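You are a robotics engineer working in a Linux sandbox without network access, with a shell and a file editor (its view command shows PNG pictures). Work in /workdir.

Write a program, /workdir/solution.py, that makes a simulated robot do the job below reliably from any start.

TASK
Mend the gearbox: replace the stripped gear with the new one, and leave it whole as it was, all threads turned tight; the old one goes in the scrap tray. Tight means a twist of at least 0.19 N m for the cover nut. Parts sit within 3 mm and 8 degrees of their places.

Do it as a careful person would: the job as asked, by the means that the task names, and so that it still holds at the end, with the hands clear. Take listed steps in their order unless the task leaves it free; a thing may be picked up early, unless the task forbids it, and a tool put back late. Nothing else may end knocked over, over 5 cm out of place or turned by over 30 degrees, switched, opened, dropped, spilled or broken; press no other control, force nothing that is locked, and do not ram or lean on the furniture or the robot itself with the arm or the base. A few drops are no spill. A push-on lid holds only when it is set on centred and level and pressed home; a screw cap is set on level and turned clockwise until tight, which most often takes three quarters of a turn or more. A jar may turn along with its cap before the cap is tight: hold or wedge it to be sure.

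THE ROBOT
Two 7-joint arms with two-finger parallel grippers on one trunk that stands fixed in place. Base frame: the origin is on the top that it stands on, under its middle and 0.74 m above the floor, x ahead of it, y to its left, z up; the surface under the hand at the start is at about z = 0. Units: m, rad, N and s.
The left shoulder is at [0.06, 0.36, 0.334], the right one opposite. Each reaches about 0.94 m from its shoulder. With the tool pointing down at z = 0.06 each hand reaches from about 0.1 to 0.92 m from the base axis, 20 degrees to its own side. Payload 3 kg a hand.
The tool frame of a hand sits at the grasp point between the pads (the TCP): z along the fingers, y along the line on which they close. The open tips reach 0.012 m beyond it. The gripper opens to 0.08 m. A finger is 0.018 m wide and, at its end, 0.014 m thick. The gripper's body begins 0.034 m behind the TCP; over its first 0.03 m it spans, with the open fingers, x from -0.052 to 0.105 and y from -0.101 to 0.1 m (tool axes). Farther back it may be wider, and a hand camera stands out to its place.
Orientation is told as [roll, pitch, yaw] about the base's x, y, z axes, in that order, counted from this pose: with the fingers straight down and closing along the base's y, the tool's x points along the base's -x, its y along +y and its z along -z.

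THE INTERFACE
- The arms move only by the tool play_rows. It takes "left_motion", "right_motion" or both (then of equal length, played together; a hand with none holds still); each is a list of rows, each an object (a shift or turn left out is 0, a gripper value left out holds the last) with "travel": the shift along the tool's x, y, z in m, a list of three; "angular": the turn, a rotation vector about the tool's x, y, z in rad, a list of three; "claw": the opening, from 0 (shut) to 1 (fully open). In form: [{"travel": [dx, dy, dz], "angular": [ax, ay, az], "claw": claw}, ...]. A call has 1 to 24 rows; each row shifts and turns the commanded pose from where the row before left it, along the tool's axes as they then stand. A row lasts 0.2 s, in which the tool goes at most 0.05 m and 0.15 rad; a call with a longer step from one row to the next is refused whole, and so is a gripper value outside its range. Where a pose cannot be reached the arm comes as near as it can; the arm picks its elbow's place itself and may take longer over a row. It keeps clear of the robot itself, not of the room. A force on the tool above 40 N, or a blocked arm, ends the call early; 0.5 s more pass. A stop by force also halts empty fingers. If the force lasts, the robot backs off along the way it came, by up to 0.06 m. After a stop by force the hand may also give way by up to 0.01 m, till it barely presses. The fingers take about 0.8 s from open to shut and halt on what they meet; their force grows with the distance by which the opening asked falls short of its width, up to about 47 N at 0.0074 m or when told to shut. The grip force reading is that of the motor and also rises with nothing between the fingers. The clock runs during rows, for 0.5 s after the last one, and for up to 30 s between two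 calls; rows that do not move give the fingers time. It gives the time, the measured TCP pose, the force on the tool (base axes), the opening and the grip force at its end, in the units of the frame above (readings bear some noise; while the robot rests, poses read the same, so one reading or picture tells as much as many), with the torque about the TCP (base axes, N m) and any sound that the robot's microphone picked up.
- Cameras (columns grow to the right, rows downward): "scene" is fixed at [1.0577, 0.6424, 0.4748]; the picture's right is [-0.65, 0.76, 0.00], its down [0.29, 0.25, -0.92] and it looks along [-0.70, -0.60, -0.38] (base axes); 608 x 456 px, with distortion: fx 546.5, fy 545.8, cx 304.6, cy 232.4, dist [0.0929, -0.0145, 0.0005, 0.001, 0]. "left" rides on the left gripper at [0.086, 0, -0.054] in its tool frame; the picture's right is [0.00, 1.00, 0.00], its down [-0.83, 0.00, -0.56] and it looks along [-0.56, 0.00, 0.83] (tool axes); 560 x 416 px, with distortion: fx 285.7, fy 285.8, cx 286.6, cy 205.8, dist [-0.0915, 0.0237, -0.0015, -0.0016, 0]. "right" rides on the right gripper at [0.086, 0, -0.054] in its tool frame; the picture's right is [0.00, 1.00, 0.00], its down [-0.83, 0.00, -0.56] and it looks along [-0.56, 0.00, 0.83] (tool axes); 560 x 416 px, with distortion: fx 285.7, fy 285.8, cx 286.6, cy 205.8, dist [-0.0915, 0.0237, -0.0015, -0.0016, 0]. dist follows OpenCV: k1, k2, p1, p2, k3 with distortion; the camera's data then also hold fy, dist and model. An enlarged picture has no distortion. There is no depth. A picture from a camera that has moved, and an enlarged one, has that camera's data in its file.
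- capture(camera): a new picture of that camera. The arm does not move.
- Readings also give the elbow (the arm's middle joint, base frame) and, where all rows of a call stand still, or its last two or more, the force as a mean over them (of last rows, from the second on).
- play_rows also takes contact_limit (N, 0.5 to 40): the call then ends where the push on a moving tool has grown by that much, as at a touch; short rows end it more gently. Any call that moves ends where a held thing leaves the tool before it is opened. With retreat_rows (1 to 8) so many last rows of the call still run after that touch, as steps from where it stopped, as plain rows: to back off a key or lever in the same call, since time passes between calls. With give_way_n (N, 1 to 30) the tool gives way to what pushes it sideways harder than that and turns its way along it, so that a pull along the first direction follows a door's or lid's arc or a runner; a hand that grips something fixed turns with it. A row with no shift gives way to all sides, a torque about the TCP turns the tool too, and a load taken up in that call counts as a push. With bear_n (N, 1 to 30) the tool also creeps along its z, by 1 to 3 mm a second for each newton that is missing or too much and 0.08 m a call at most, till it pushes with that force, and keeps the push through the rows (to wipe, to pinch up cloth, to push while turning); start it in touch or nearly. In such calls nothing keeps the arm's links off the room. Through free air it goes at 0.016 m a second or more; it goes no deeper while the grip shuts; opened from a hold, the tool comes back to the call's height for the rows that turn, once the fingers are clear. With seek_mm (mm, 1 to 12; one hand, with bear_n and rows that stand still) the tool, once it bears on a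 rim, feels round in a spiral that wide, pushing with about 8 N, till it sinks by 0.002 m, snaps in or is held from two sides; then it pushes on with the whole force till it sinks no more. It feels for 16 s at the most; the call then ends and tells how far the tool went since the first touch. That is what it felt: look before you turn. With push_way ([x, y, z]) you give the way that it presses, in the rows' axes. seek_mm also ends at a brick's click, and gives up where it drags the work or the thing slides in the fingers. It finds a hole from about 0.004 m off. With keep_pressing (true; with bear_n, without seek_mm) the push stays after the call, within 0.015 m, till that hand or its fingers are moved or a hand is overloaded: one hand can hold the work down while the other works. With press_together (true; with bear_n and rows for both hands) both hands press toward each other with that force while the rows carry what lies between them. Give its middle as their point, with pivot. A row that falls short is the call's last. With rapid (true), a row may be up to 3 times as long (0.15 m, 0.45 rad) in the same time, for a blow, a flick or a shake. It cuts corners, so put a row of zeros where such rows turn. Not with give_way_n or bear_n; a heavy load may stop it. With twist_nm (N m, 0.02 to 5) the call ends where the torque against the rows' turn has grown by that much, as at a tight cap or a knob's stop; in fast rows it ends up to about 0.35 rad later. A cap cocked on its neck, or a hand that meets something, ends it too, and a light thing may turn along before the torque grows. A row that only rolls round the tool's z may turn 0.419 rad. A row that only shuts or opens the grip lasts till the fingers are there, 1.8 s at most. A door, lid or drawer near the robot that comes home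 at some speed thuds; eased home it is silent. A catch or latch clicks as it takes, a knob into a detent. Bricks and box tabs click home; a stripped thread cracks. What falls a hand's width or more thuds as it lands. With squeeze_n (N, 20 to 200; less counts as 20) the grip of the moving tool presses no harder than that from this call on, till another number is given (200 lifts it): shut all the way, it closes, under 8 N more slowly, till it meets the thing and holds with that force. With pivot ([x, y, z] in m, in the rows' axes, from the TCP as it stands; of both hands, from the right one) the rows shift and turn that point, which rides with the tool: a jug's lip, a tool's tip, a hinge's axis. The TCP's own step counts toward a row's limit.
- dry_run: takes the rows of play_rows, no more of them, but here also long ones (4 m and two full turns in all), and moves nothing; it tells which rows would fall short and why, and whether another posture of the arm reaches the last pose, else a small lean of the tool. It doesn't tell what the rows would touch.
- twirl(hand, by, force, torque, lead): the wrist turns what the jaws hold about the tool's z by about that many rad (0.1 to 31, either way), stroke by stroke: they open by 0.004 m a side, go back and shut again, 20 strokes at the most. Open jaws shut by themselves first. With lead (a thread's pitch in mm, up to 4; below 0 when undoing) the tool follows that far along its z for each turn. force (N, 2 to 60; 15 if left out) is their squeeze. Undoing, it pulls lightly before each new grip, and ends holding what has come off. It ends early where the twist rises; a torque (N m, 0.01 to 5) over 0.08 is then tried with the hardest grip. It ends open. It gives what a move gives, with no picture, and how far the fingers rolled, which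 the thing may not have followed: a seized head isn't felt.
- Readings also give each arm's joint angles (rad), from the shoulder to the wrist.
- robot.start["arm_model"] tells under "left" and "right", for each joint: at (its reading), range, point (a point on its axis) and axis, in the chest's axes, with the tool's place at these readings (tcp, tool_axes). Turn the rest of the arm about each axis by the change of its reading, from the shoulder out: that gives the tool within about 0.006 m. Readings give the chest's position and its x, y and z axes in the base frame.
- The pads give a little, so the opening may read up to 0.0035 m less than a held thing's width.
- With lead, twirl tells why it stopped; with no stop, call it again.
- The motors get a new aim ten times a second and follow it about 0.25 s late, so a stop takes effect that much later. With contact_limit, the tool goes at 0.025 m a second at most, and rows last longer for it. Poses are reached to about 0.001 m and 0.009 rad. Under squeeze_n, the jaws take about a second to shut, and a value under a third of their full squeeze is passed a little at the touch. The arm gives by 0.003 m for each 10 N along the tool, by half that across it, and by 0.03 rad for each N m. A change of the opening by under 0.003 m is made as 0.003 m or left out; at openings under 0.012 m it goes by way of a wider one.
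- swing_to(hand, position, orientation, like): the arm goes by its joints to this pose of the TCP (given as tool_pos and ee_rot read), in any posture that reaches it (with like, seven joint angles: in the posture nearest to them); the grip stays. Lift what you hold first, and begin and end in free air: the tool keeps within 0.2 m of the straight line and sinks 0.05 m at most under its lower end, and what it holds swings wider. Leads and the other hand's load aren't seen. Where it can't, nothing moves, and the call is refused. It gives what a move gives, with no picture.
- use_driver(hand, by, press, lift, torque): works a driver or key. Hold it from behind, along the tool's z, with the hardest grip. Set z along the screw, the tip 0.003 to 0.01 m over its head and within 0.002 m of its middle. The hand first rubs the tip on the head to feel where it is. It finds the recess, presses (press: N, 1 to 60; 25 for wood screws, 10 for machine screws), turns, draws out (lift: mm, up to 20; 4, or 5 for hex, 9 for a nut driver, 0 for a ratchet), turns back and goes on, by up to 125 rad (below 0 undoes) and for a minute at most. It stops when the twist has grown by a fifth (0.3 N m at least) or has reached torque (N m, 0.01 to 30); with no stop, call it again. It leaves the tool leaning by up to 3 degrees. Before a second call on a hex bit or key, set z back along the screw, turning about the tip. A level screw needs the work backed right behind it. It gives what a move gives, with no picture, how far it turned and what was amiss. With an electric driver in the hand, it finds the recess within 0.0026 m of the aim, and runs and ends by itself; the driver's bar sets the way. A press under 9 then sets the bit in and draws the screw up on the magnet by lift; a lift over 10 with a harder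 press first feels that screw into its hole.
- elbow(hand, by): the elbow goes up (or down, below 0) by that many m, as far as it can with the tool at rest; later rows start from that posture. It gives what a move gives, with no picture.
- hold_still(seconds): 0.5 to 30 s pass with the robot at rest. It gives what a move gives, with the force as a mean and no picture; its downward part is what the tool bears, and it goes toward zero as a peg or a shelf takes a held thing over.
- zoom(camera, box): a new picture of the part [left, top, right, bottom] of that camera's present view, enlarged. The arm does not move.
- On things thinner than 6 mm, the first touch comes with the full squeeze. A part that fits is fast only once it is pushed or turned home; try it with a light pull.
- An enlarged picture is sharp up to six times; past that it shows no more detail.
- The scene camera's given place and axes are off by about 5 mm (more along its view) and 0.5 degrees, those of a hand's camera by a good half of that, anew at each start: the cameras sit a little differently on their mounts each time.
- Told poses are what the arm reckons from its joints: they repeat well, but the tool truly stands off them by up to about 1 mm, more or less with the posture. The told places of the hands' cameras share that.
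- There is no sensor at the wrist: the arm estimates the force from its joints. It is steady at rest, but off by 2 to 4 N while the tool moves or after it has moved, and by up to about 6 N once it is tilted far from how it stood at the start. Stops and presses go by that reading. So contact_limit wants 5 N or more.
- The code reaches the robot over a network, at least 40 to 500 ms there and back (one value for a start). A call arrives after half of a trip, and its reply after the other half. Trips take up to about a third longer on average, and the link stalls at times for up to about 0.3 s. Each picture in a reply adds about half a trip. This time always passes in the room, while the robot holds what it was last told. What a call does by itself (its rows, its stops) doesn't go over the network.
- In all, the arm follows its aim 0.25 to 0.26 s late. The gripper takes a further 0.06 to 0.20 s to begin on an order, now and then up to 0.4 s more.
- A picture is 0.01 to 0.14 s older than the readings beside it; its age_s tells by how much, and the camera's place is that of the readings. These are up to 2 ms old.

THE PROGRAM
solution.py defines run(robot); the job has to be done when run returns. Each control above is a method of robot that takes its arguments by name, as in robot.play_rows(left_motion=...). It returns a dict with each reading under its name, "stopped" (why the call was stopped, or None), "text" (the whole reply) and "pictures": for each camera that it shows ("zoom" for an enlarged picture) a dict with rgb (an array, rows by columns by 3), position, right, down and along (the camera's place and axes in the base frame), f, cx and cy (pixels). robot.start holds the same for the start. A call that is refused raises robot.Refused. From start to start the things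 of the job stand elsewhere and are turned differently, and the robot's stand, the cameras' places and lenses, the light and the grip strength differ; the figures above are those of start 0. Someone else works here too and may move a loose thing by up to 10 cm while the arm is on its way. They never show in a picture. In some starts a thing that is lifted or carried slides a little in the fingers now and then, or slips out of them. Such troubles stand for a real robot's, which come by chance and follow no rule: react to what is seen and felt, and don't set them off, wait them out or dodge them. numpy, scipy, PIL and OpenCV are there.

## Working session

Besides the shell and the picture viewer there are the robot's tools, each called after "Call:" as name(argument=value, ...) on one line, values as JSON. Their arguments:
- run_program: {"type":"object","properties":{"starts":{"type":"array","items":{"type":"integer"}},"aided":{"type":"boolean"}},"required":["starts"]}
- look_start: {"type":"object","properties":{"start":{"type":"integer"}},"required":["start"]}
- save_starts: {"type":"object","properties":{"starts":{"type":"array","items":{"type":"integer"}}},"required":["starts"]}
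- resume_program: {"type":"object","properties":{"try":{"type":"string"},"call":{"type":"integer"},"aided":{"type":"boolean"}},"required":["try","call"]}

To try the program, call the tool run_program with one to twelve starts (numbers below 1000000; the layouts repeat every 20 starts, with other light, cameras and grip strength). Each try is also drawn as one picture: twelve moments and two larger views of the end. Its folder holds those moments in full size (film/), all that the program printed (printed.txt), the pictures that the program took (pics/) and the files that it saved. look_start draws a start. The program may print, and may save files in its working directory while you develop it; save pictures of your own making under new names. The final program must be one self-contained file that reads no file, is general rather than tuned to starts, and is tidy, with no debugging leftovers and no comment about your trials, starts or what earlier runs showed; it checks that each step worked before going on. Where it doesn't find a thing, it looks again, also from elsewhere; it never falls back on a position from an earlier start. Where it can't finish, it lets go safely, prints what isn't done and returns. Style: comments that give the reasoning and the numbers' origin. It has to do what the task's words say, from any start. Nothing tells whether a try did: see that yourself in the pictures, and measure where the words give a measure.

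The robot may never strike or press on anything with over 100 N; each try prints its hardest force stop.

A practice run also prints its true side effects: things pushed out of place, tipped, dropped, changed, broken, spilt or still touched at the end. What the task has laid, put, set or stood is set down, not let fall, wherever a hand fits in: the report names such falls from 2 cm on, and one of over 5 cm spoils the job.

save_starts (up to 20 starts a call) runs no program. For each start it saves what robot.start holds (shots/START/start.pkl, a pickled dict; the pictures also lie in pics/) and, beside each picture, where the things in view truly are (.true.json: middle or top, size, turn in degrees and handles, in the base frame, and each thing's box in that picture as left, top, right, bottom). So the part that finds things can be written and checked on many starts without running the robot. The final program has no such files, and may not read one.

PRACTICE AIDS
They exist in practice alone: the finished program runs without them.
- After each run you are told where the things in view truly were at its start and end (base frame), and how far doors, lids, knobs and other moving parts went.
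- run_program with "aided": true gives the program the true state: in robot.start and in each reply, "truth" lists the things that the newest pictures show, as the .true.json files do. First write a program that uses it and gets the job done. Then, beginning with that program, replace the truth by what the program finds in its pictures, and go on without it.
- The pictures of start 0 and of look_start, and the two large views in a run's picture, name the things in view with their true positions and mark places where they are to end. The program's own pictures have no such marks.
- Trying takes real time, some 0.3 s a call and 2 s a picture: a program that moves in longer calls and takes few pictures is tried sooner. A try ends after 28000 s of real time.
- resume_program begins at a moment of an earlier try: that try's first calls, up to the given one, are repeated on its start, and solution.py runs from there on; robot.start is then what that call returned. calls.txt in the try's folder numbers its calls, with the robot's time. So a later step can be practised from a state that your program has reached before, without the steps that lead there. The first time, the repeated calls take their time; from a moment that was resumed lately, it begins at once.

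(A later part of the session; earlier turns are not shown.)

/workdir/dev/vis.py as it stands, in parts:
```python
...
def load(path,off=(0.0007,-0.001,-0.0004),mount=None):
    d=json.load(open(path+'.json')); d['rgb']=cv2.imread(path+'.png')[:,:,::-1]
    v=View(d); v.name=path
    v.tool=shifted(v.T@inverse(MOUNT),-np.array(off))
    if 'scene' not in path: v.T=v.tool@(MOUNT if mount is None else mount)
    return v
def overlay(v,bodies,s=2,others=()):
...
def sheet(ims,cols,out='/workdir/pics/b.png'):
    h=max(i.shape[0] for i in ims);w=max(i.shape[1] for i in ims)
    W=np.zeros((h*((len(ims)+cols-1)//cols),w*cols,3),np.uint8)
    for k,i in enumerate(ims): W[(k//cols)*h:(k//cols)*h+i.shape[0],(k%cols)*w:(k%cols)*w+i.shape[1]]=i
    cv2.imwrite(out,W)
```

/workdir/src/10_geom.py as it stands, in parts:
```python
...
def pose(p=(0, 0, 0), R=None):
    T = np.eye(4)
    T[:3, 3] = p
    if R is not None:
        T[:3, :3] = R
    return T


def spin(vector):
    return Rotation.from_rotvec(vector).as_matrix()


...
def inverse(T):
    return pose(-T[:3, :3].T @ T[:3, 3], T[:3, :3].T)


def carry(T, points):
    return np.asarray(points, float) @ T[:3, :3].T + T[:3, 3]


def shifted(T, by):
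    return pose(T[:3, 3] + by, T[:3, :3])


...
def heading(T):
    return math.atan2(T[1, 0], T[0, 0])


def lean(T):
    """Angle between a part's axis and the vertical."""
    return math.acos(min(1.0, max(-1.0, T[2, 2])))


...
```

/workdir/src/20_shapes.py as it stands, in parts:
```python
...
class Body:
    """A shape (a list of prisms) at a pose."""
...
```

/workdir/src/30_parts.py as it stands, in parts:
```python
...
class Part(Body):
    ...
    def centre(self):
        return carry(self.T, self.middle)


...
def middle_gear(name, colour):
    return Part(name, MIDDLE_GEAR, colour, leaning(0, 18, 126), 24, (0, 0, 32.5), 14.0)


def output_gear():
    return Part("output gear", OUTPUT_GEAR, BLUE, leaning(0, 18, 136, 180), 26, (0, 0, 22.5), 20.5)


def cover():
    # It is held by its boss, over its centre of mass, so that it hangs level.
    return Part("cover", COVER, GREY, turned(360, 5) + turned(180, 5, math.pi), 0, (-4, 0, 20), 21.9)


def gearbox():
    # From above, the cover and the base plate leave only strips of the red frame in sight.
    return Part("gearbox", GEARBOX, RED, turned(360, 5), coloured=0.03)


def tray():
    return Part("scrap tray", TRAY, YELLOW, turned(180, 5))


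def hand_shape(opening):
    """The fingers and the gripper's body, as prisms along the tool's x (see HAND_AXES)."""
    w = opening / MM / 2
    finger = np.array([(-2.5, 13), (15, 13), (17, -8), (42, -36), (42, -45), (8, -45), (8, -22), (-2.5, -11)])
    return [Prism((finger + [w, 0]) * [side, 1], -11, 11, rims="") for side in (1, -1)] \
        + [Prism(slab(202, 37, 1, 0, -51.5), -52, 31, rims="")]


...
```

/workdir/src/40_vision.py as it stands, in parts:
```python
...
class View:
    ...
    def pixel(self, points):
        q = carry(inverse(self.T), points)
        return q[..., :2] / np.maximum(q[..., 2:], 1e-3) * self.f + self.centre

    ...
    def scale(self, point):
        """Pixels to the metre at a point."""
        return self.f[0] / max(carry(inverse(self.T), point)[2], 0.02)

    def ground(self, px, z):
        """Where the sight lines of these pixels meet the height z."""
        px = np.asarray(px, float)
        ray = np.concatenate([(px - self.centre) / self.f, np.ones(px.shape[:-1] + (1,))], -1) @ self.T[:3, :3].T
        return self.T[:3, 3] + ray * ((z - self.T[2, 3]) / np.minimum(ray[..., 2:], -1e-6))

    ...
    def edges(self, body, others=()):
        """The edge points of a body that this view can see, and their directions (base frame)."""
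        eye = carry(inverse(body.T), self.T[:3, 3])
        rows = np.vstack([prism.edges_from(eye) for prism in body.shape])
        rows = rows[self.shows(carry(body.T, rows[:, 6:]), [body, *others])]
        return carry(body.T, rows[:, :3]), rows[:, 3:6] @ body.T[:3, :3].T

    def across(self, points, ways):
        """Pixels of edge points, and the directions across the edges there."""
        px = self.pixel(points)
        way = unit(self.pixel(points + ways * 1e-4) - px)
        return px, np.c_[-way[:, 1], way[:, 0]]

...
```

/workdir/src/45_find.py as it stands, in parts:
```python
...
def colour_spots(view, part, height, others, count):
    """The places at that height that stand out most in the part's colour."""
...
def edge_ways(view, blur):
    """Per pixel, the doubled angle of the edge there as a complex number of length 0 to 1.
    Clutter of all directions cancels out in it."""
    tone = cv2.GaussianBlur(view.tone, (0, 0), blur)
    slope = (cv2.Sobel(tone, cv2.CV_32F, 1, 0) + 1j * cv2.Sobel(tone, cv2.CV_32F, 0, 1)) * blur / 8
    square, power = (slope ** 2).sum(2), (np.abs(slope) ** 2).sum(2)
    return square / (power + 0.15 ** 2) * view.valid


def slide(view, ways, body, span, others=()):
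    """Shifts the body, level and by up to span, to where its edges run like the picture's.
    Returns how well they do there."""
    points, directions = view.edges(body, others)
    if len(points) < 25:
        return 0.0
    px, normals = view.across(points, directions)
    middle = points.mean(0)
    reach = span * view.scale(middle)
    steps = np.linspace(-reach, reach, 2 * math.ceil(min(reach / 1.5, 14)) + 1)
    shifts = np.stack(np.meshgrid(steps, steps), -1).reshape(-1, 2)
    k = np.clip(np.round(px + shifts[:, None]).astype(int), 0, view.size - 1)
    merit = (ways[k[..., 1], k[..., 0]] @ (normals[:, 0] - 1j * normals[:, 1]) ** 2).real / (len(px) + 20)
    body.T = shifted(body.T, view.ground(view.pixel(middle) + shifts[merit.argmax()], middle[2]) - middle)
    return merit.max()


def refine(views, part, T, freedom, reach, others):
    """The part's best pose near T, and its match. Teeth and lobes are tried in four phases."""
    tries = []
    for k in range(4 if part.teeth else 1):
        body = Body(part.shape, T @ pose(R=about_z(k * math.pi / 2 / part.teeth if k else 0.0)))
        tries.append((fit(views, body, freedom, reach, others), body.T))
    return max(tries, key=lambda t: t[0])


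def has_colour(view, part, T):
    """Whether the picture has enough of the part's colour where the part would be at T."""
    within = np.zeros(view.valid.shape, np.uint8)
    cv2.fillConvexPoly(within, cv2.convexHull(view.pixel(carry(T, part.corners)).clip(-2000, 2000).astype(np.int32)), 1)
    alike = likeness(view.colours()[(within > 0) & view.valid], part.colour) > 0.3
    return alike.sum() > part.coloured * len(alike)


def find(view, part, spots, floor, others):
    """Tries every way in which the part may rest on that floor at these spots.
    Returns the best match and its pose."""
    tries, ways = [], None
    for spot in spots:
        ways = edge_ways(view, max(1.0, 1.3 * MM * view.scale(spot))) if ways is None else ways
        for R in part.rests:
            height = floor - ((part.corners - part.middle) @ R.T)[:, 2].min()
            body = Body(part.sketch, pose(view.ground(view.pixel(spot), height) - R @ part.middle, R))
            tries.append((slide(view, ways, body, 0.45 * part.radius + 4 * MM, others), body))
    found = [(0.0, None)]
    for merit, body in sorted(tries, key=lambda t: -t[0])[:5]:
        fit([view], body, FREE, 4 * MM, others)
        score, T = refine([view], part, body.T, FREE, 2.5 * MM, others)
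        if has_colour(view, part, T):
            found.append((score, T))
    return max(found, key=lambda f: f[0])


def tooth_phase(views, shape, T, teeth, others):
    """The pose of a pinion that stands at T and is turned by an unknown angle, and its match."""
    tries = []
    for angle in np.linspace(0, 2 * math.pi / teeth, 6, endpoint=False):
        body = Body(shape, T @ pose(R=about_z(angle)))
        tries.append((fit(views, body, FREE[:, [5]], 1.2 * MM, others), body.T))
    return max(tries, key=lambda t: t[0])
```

View /workdir/pics/b.png

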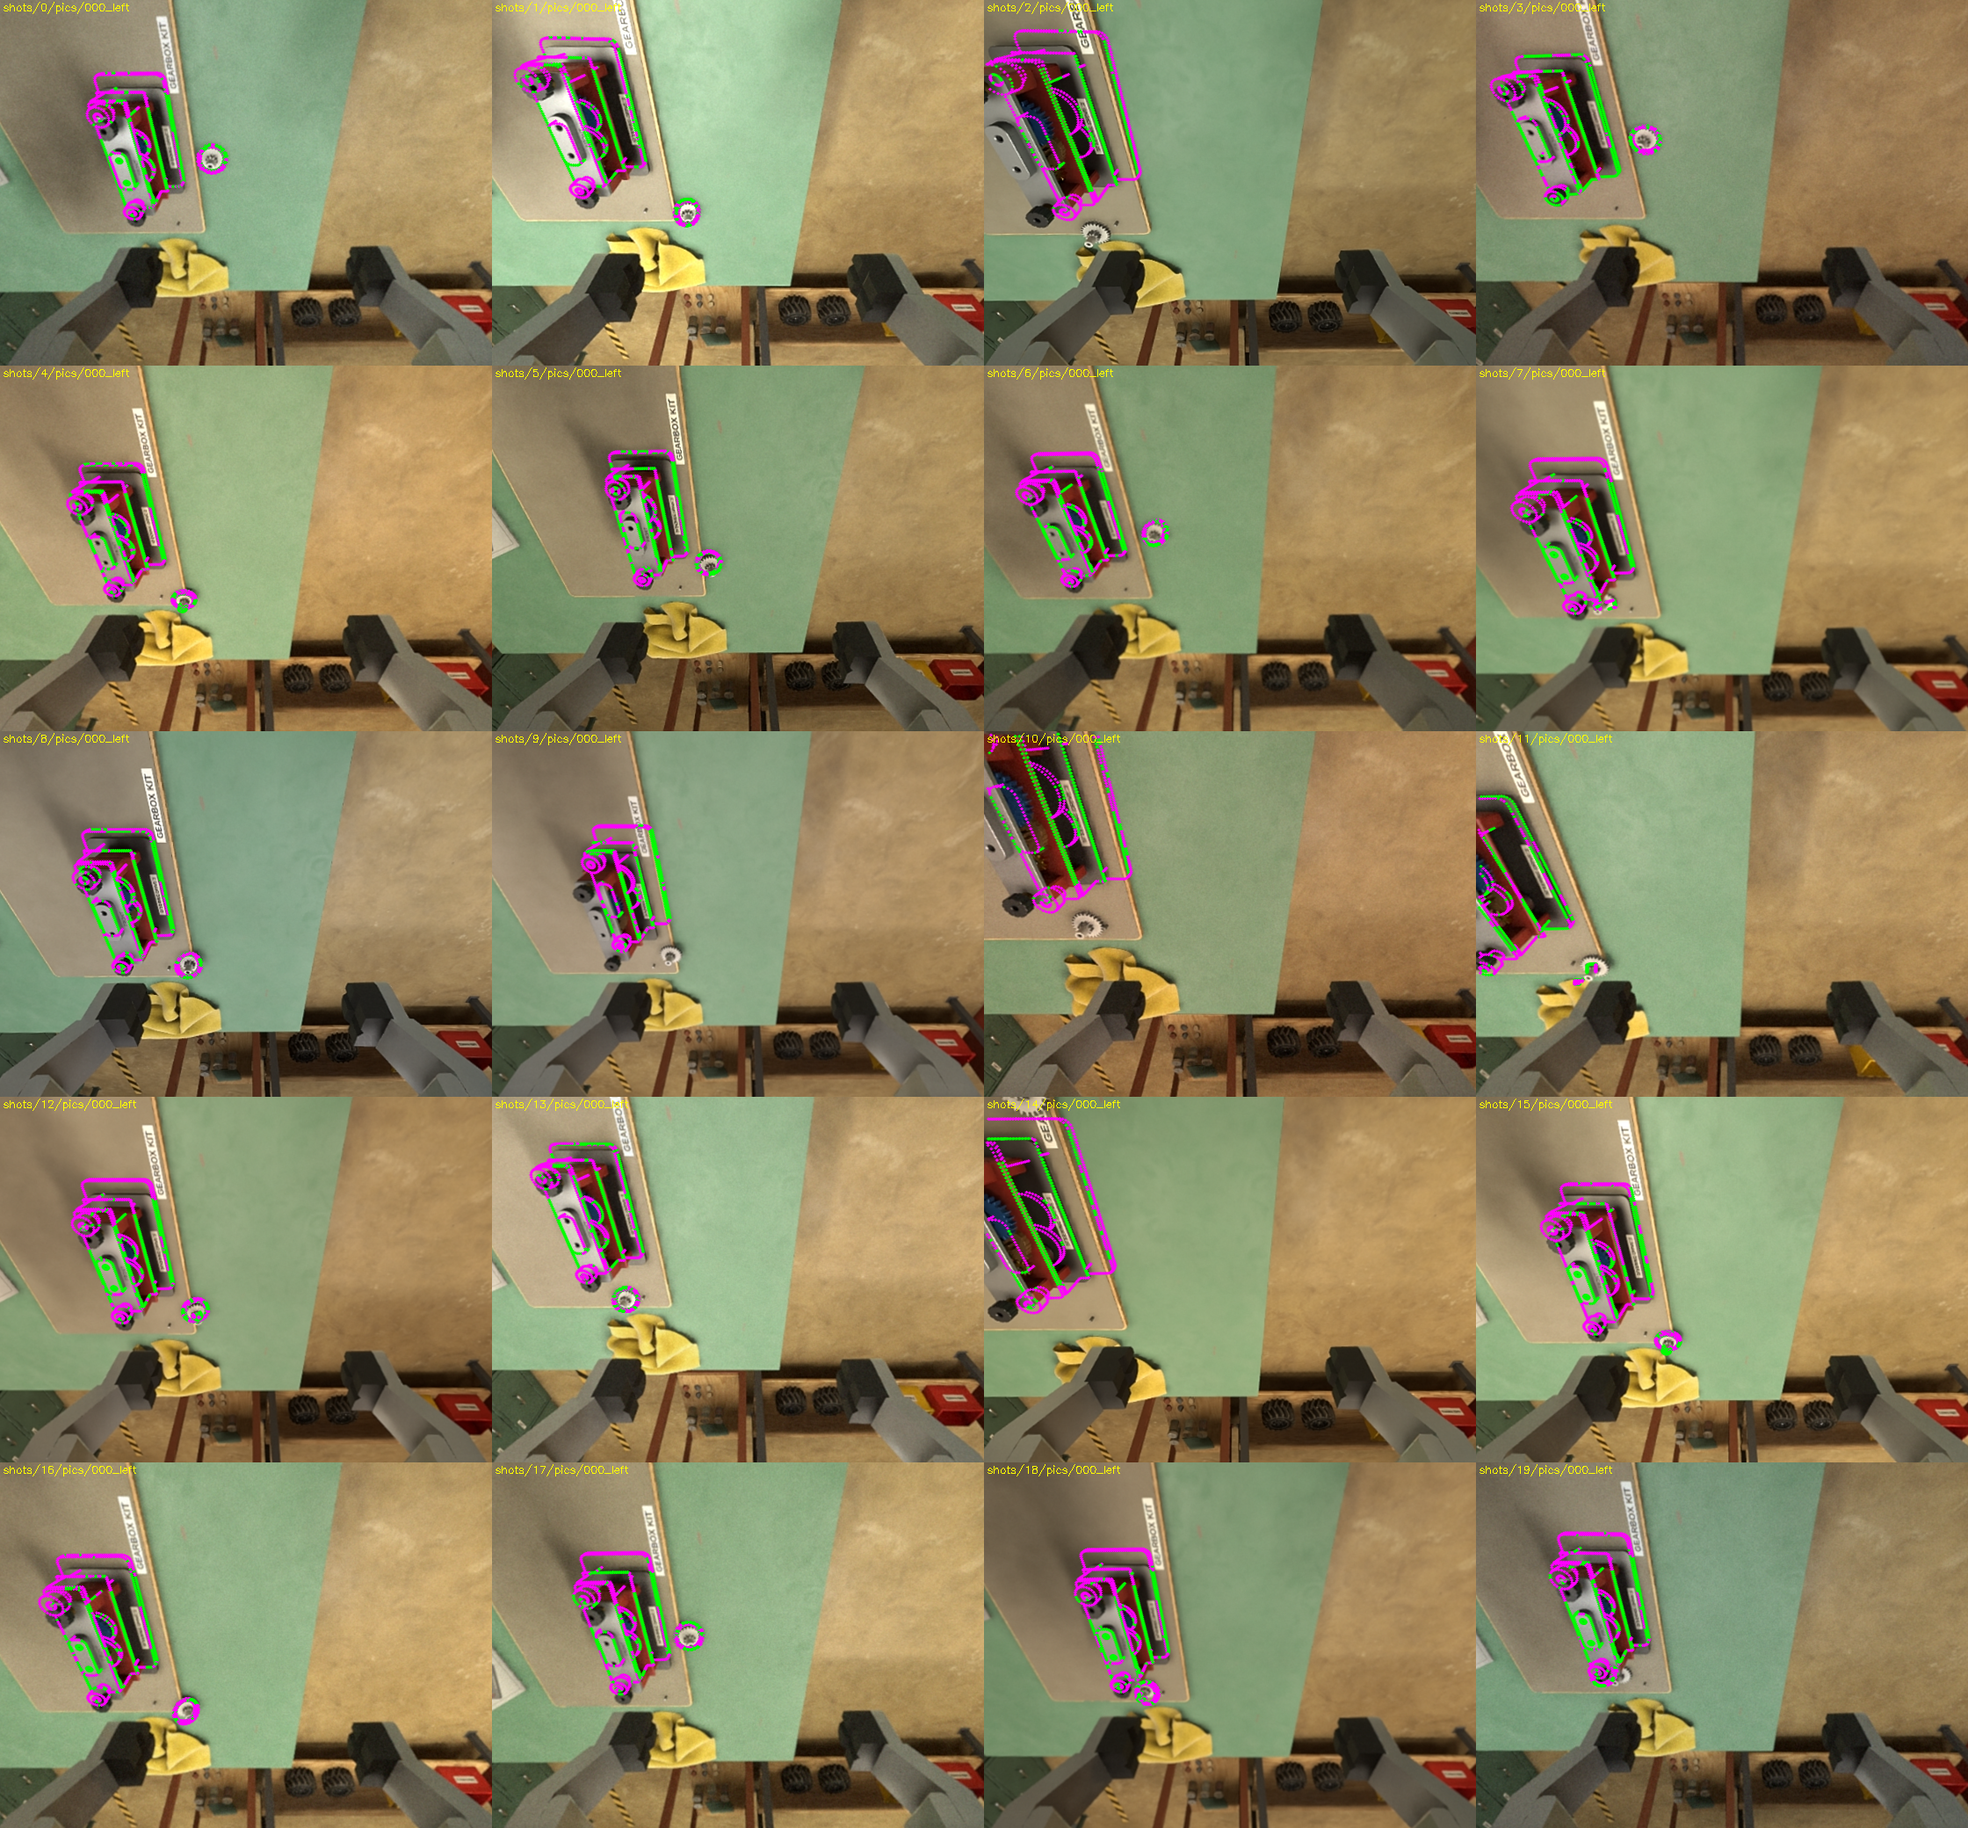

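```bash
cd /workdir && python3 - <<'E'
p='/workdir/src/45_find.py'; s=open(p).read()
a=s.index('def slide('); b=s.index('def refine(')
s=s[:a]+'''def slide(view, ways, body, span, others):
    """Shifts the body, level and by up to span, to where its edges run like the picture's.
    Returns how well they do there."""
    points, directions = view.edges(body, others)
    if len(points) < 25:
        return 0.0
    normals = view.across(points, directions)[1]
    steps = np.linspace(-span, span, 2 * math.ceil(min(span / (1.5 * MM), 14)) + 1)
    shifts = np.stack(np.meshgrid(steps, steps, 0.0), -1).reshape(-1, 3)
    q = (carry(inverse(view.T), points) + (shifts @ view.T[:3, :3])[:, None]).astype(np.float32)
    px = q[..., :2] / q[..., 2:] * view.f.astype(np.float32) + view.centre.astype(np.float32)
    merit = cv2.remap(ways, px, None, cv2.INTER_NEAREST).view(np.complex64)[..., 0] \\
        @ (normals[:, 0] - 1j * normals[:, 1]) ** 2
    body.T = shifted(body.T, shifts[merit.real.argmax()])
    return merit.real.max() / (len(points) + 20)


'''+s[b:]
s=s.replace('''    return square / (power + 0.15 ** 2) * view.valid''','''    ways = square / (power + 0.15 ** 2) * view.valid
    return np.dstack([ways.real, ways.imag]).astype(np.float32)''')
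s=s.replace("as a complex number of length 0 to 1","as a vector of length 0 to 1")
a=s.index('def find('); b=s.index('def tooth_phase(')
s=s[:a]+'''def find(view, part, spot, floor, others):
    """Tries every way in which the part may rest on that floor near the spot.
    Returns the best match and its pose."""
    ways = edge_ways(view, max(1.0, (1.2 * MM + part.radius / 150) * view.scale(spot)))
    tries = []
    for R in part.rests:
        height = floor - ((part.corners - part.middle) @ R.T)[:, 2].min()
        body = Body(part.sketch, pose(view.ground(view.pixel(spot), height) - R @ part.middle, R))
        tries.append((slide(view, ways, body, 0.45 * part.radius + 4 * MM, others), body))
    # What is hidden changes as a body slides, so the best ones slide once more.
    tries = [(slide(view, ways, body, 0.15 * part.radius, others), body)
             for _, body in sorted(tries, key=lambda t: -t[0])[:12]]
    found = [(0.0, None)]
    for _, body in sorted(tries, key=lambda t: -t[0])[:5]:
        fit([view], body, FREE, 3 * MM, others)
        score, T = refine([view], part, body.T, FREE, 2.5 * MM, others)
        if has_colour(view, part, T):
            found.append((score, T))
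    return max(found, key=lambda f: f[0])


'''+s[b:]
open(p,'w').write(s)
E
cat > dev/t1.py <<'E'
exec(open('/workdir/dev/vis.py').read())
import time
ims=[]
for n in map(int,sys.argv[2:]):
    t={x['name']:x for x in json.load(open(f'shots/{n}/pics/000_scene.true.json'))['things']}
    v=load(f'shots/{n}/pics/000_'+sys.argv[1],off=(0,0,0))
    if sys.argv[1]!='scene': v.masks=[Body(hand_shape(0.08),v.tool@HAND_AXES)]
    box=gearbox(); t0=time.time()
    s,box.T=find(v,box,colour_spots(v,box,0.06,[],1)[0],BOARD,[])
    if box.T is None: print(n,'no box'); continue
    print(n,'box %.2f'%s,(box.T[:3,3]-np.array(t['gearbox frame']['centre'])+[0,0,0.051])/MM,'%.1f'%math.degrees(heading(box.T)),'%.1fs'%(time.time()-t0))
    ims.append(overlay(v,[box],1))
sheet(ims,4)
E
python3 dev/t1.py left $(seq 0 19)
cat > dev/t2.py <<'E'
exec(open('/workdir/dev/vis.py').read())
import time
M=MOUNT@pose(np.array([-0.98,1.88,-4.29])*MM,spin([0,0.0009,0.0054]))
def L(p,w):
    v=load('/workdir/runs/'+p,mount=M); v.masks=[Body(hand_shape(w*MM),v.tool@HAND_AXES)]; v.cast=np.array([1.01,1.016,0.973]); return v
ims=[]
for p,w,part,fl in [('002_start0/pics/012_zoom',80,middle_gear('n',GREY),0.005),('008_start0/pics/251_zoom',32,middle_gear('n',GREY),0.005),('008_start0/pics/200_zoom',40,output_gear(),0.005),
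  ('007_start0/pics/131_zoom',48,nut('n'),0.005),('007_start0/pics/133_left',48,nut('n'),0.005),('007_start0/pics/155_left',40,nut('n'),0.005),('007_start0/pics/155_left',40,cover(),0.005),('008_start0/pics/227_left',32,tray(),0.011),('008_start0/pics/227_left',32,middle_gear('o',BROWN),0.015),('008_start0/pics/227_left',32,nut('n'),0.005),('008_start0/pics/227_left',32,middle_gear('n',GREY),0.005),('008_start0/pics/227_left',32,cover(),0.005)]:
    v=L(p,w); t0=time.time(); sp=colour_spots(v,part,fl+0.012,[],3)
    r=[find(v,part,s,fl,[]) for s in sp]
    print(p,part.name,[(np.round(a[:2],3).tolist(),round(s,2)) for a,(s,T) in zip(sp,r)],'%.1fs'%(time.time()-t0))
    s,part.T=max(r+[(0,None)],key=lambda x:x[0])
    if part.T is not None: print('    ',part.T[:3,3]/MM,round(math.degrees(lean(part.T))),round(math.degrees(heading(part.T))))
    ims.append(overlay(v,[part]*(part.T is not None),0.9))
sheet(ims,4,'/workdir/pics/a.png')
E
python3 dev/t2.py
```

```text
0 box 0.64 [ 1.673  -0.9331 -3.1766] -0.0 4.7s
1 box 0.72 [-8.5543 -0.9857  2.4645] -0.2 4.7s
2 box 0.70 [-0.4262  0.3991 -1.0458] 0.5 4.6s
3 box 0.67 [-0.1887 -1.2924 -4.4846] -0.6 4.6s
4 box 0.39 [-16.9082  24.3741  -4.7489] 179.9 4.6s
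5 box 0.69 [ 4.023  -5.2597 -3.3055] -0.0 4.8s
6 box 0.64 [-4.7581 -6.0871 -1.4569] 0.1 5.6s
7 box 0.62 [ 5.5906  0.8046 -2.3933] -0.2 4.7s
8 box 0.64 [-1.3575 -4.3921 -1.5051] -179.8 4.8s
9 box 0.61 [ 3.8222  0.9324 -3.6215] -1.2 5.5s
10 box 0.69 [ 1.6298 -1.8202 -4.7967] -0.3 4.3s
11 box 0.62 [-4.5377  0.0135  0.522 ] 0.4 4.1s
12 box 0.69 [ 4.0137 -1.8314 -7.204 ] 0.0 6.1s
13 box 0.70 [ 2.9296 -0.6379 -0.7101] 0.3 5.0s
14 box 0.64 [-0.3204 -0.0251 -2.4223] 0.0 5.4s
15 box 0.63 [ 0.6797 -2.69    3.0747] 179.7 4.6s
16 box 0.63 [ 1.5534 -1.9375 -0.0261] -0.2 4.8s
17 box 0.64 [ 4.9145  0.1815 -5.9501] 0.2 5.1s
18 box 0.65 [-0.4403  3.8861 -2.736 ] -0.2 4.9s
19 box 0.67 [ 0.612  -0.9259 -4.4161] -0.7 4.7s
002_start0/pics/012_zoom n [([0.617, 0.235], 0.52), ([0.581, 0.067], 0.37), ([0.548, 0.067], 0.35)] 3.6s
     [620.761  221.5686  -2.0591] 4 45
008_start0/pics/251_zoom n [([0.623, 0.229], 0.85), ([0.614, 0.199], 0.57), ([0.65, 0.214], 0.34)] 4.7s
     [621.1552 221.1795  -0.1214] 0 15
008_start0/pics/200_zoom output gear [([0.395, 0.259], 0.88), ([0.365, 0.262], 0.27), ([0.392, 0.289], 0.24)] 4.6s
     [399.9828 259.0302  -0.033 ] 0 7
007_start0/pics/131_zoom n [([0.362, 0.115], 0.45), ([0.371, 0.13], 0.3), ([0.353, 0.13], 0.79)] 2.3s
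     [330.34   119.9708  11.0746] 0 10
007_start0/pics/133_left n [([0.425, 0.121], 0.34), ([0.347, 0.121], 0.74), ([0.479, 0.169], 0.7)] 1.4s
     [329.7919 119.557   11.2635] 0 10
007_start0/pics/155_left n [([0.305, 0.001], 0.53), ([0.341, 0.133], 0.75), ([0.431, -0.002], 0.43)] 1.6s
     [329.9872 119.2666  11.4397] 1 8
007_start0/pics/155_left cover [([0.506, -0.2], 0.87), ([0.455, -0.2], 0.84), ([0.392, -0.002], 0.86)] 4.2s
     [ 520.0545 -241.2361   21.1264] 144 154
008_start0/pics/227_left scrap tray [([0.134, 0.115], 0.8), ([0.185, 0.109], 0.8), ([0.158, 0.16], 0.8)] 4.0s
     [159.6855 126.1998  13.1513] 0 0
008_start0/pics/227_left o [([0.17, 0.124], 0.36), ([0.185, 0.151], 0.3), ([0.197, 0.109], 0.23)] 2.8s
     [171.0406 120.7487  11.0289] 25 121
008_start0/pics/227_left n [([0.434, 0.01], 0.48), ([0.416, 0.016], 0.49), ([0.356, 0.109], 0.43)] 1.9s
     [405.8278  10.3245  15.6602] 94 110
008_start0/pics/227_left n [([0.431, 0.013], 0.71), ([0.401, 0.022], 0.78), ([0.356, 0.109], 0.0)] 2.3s
     [406.4392 -10.4791  32.5397] 139 -100
008_start0/pics/227_left cover [([0.428, 0.019], 0.82), ([0.356, 0.103], 0.0), ([0.38, 0.034], 0.85)] 3.3s
     [375.0262  -4.4139   7.3392] 1 -179
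```

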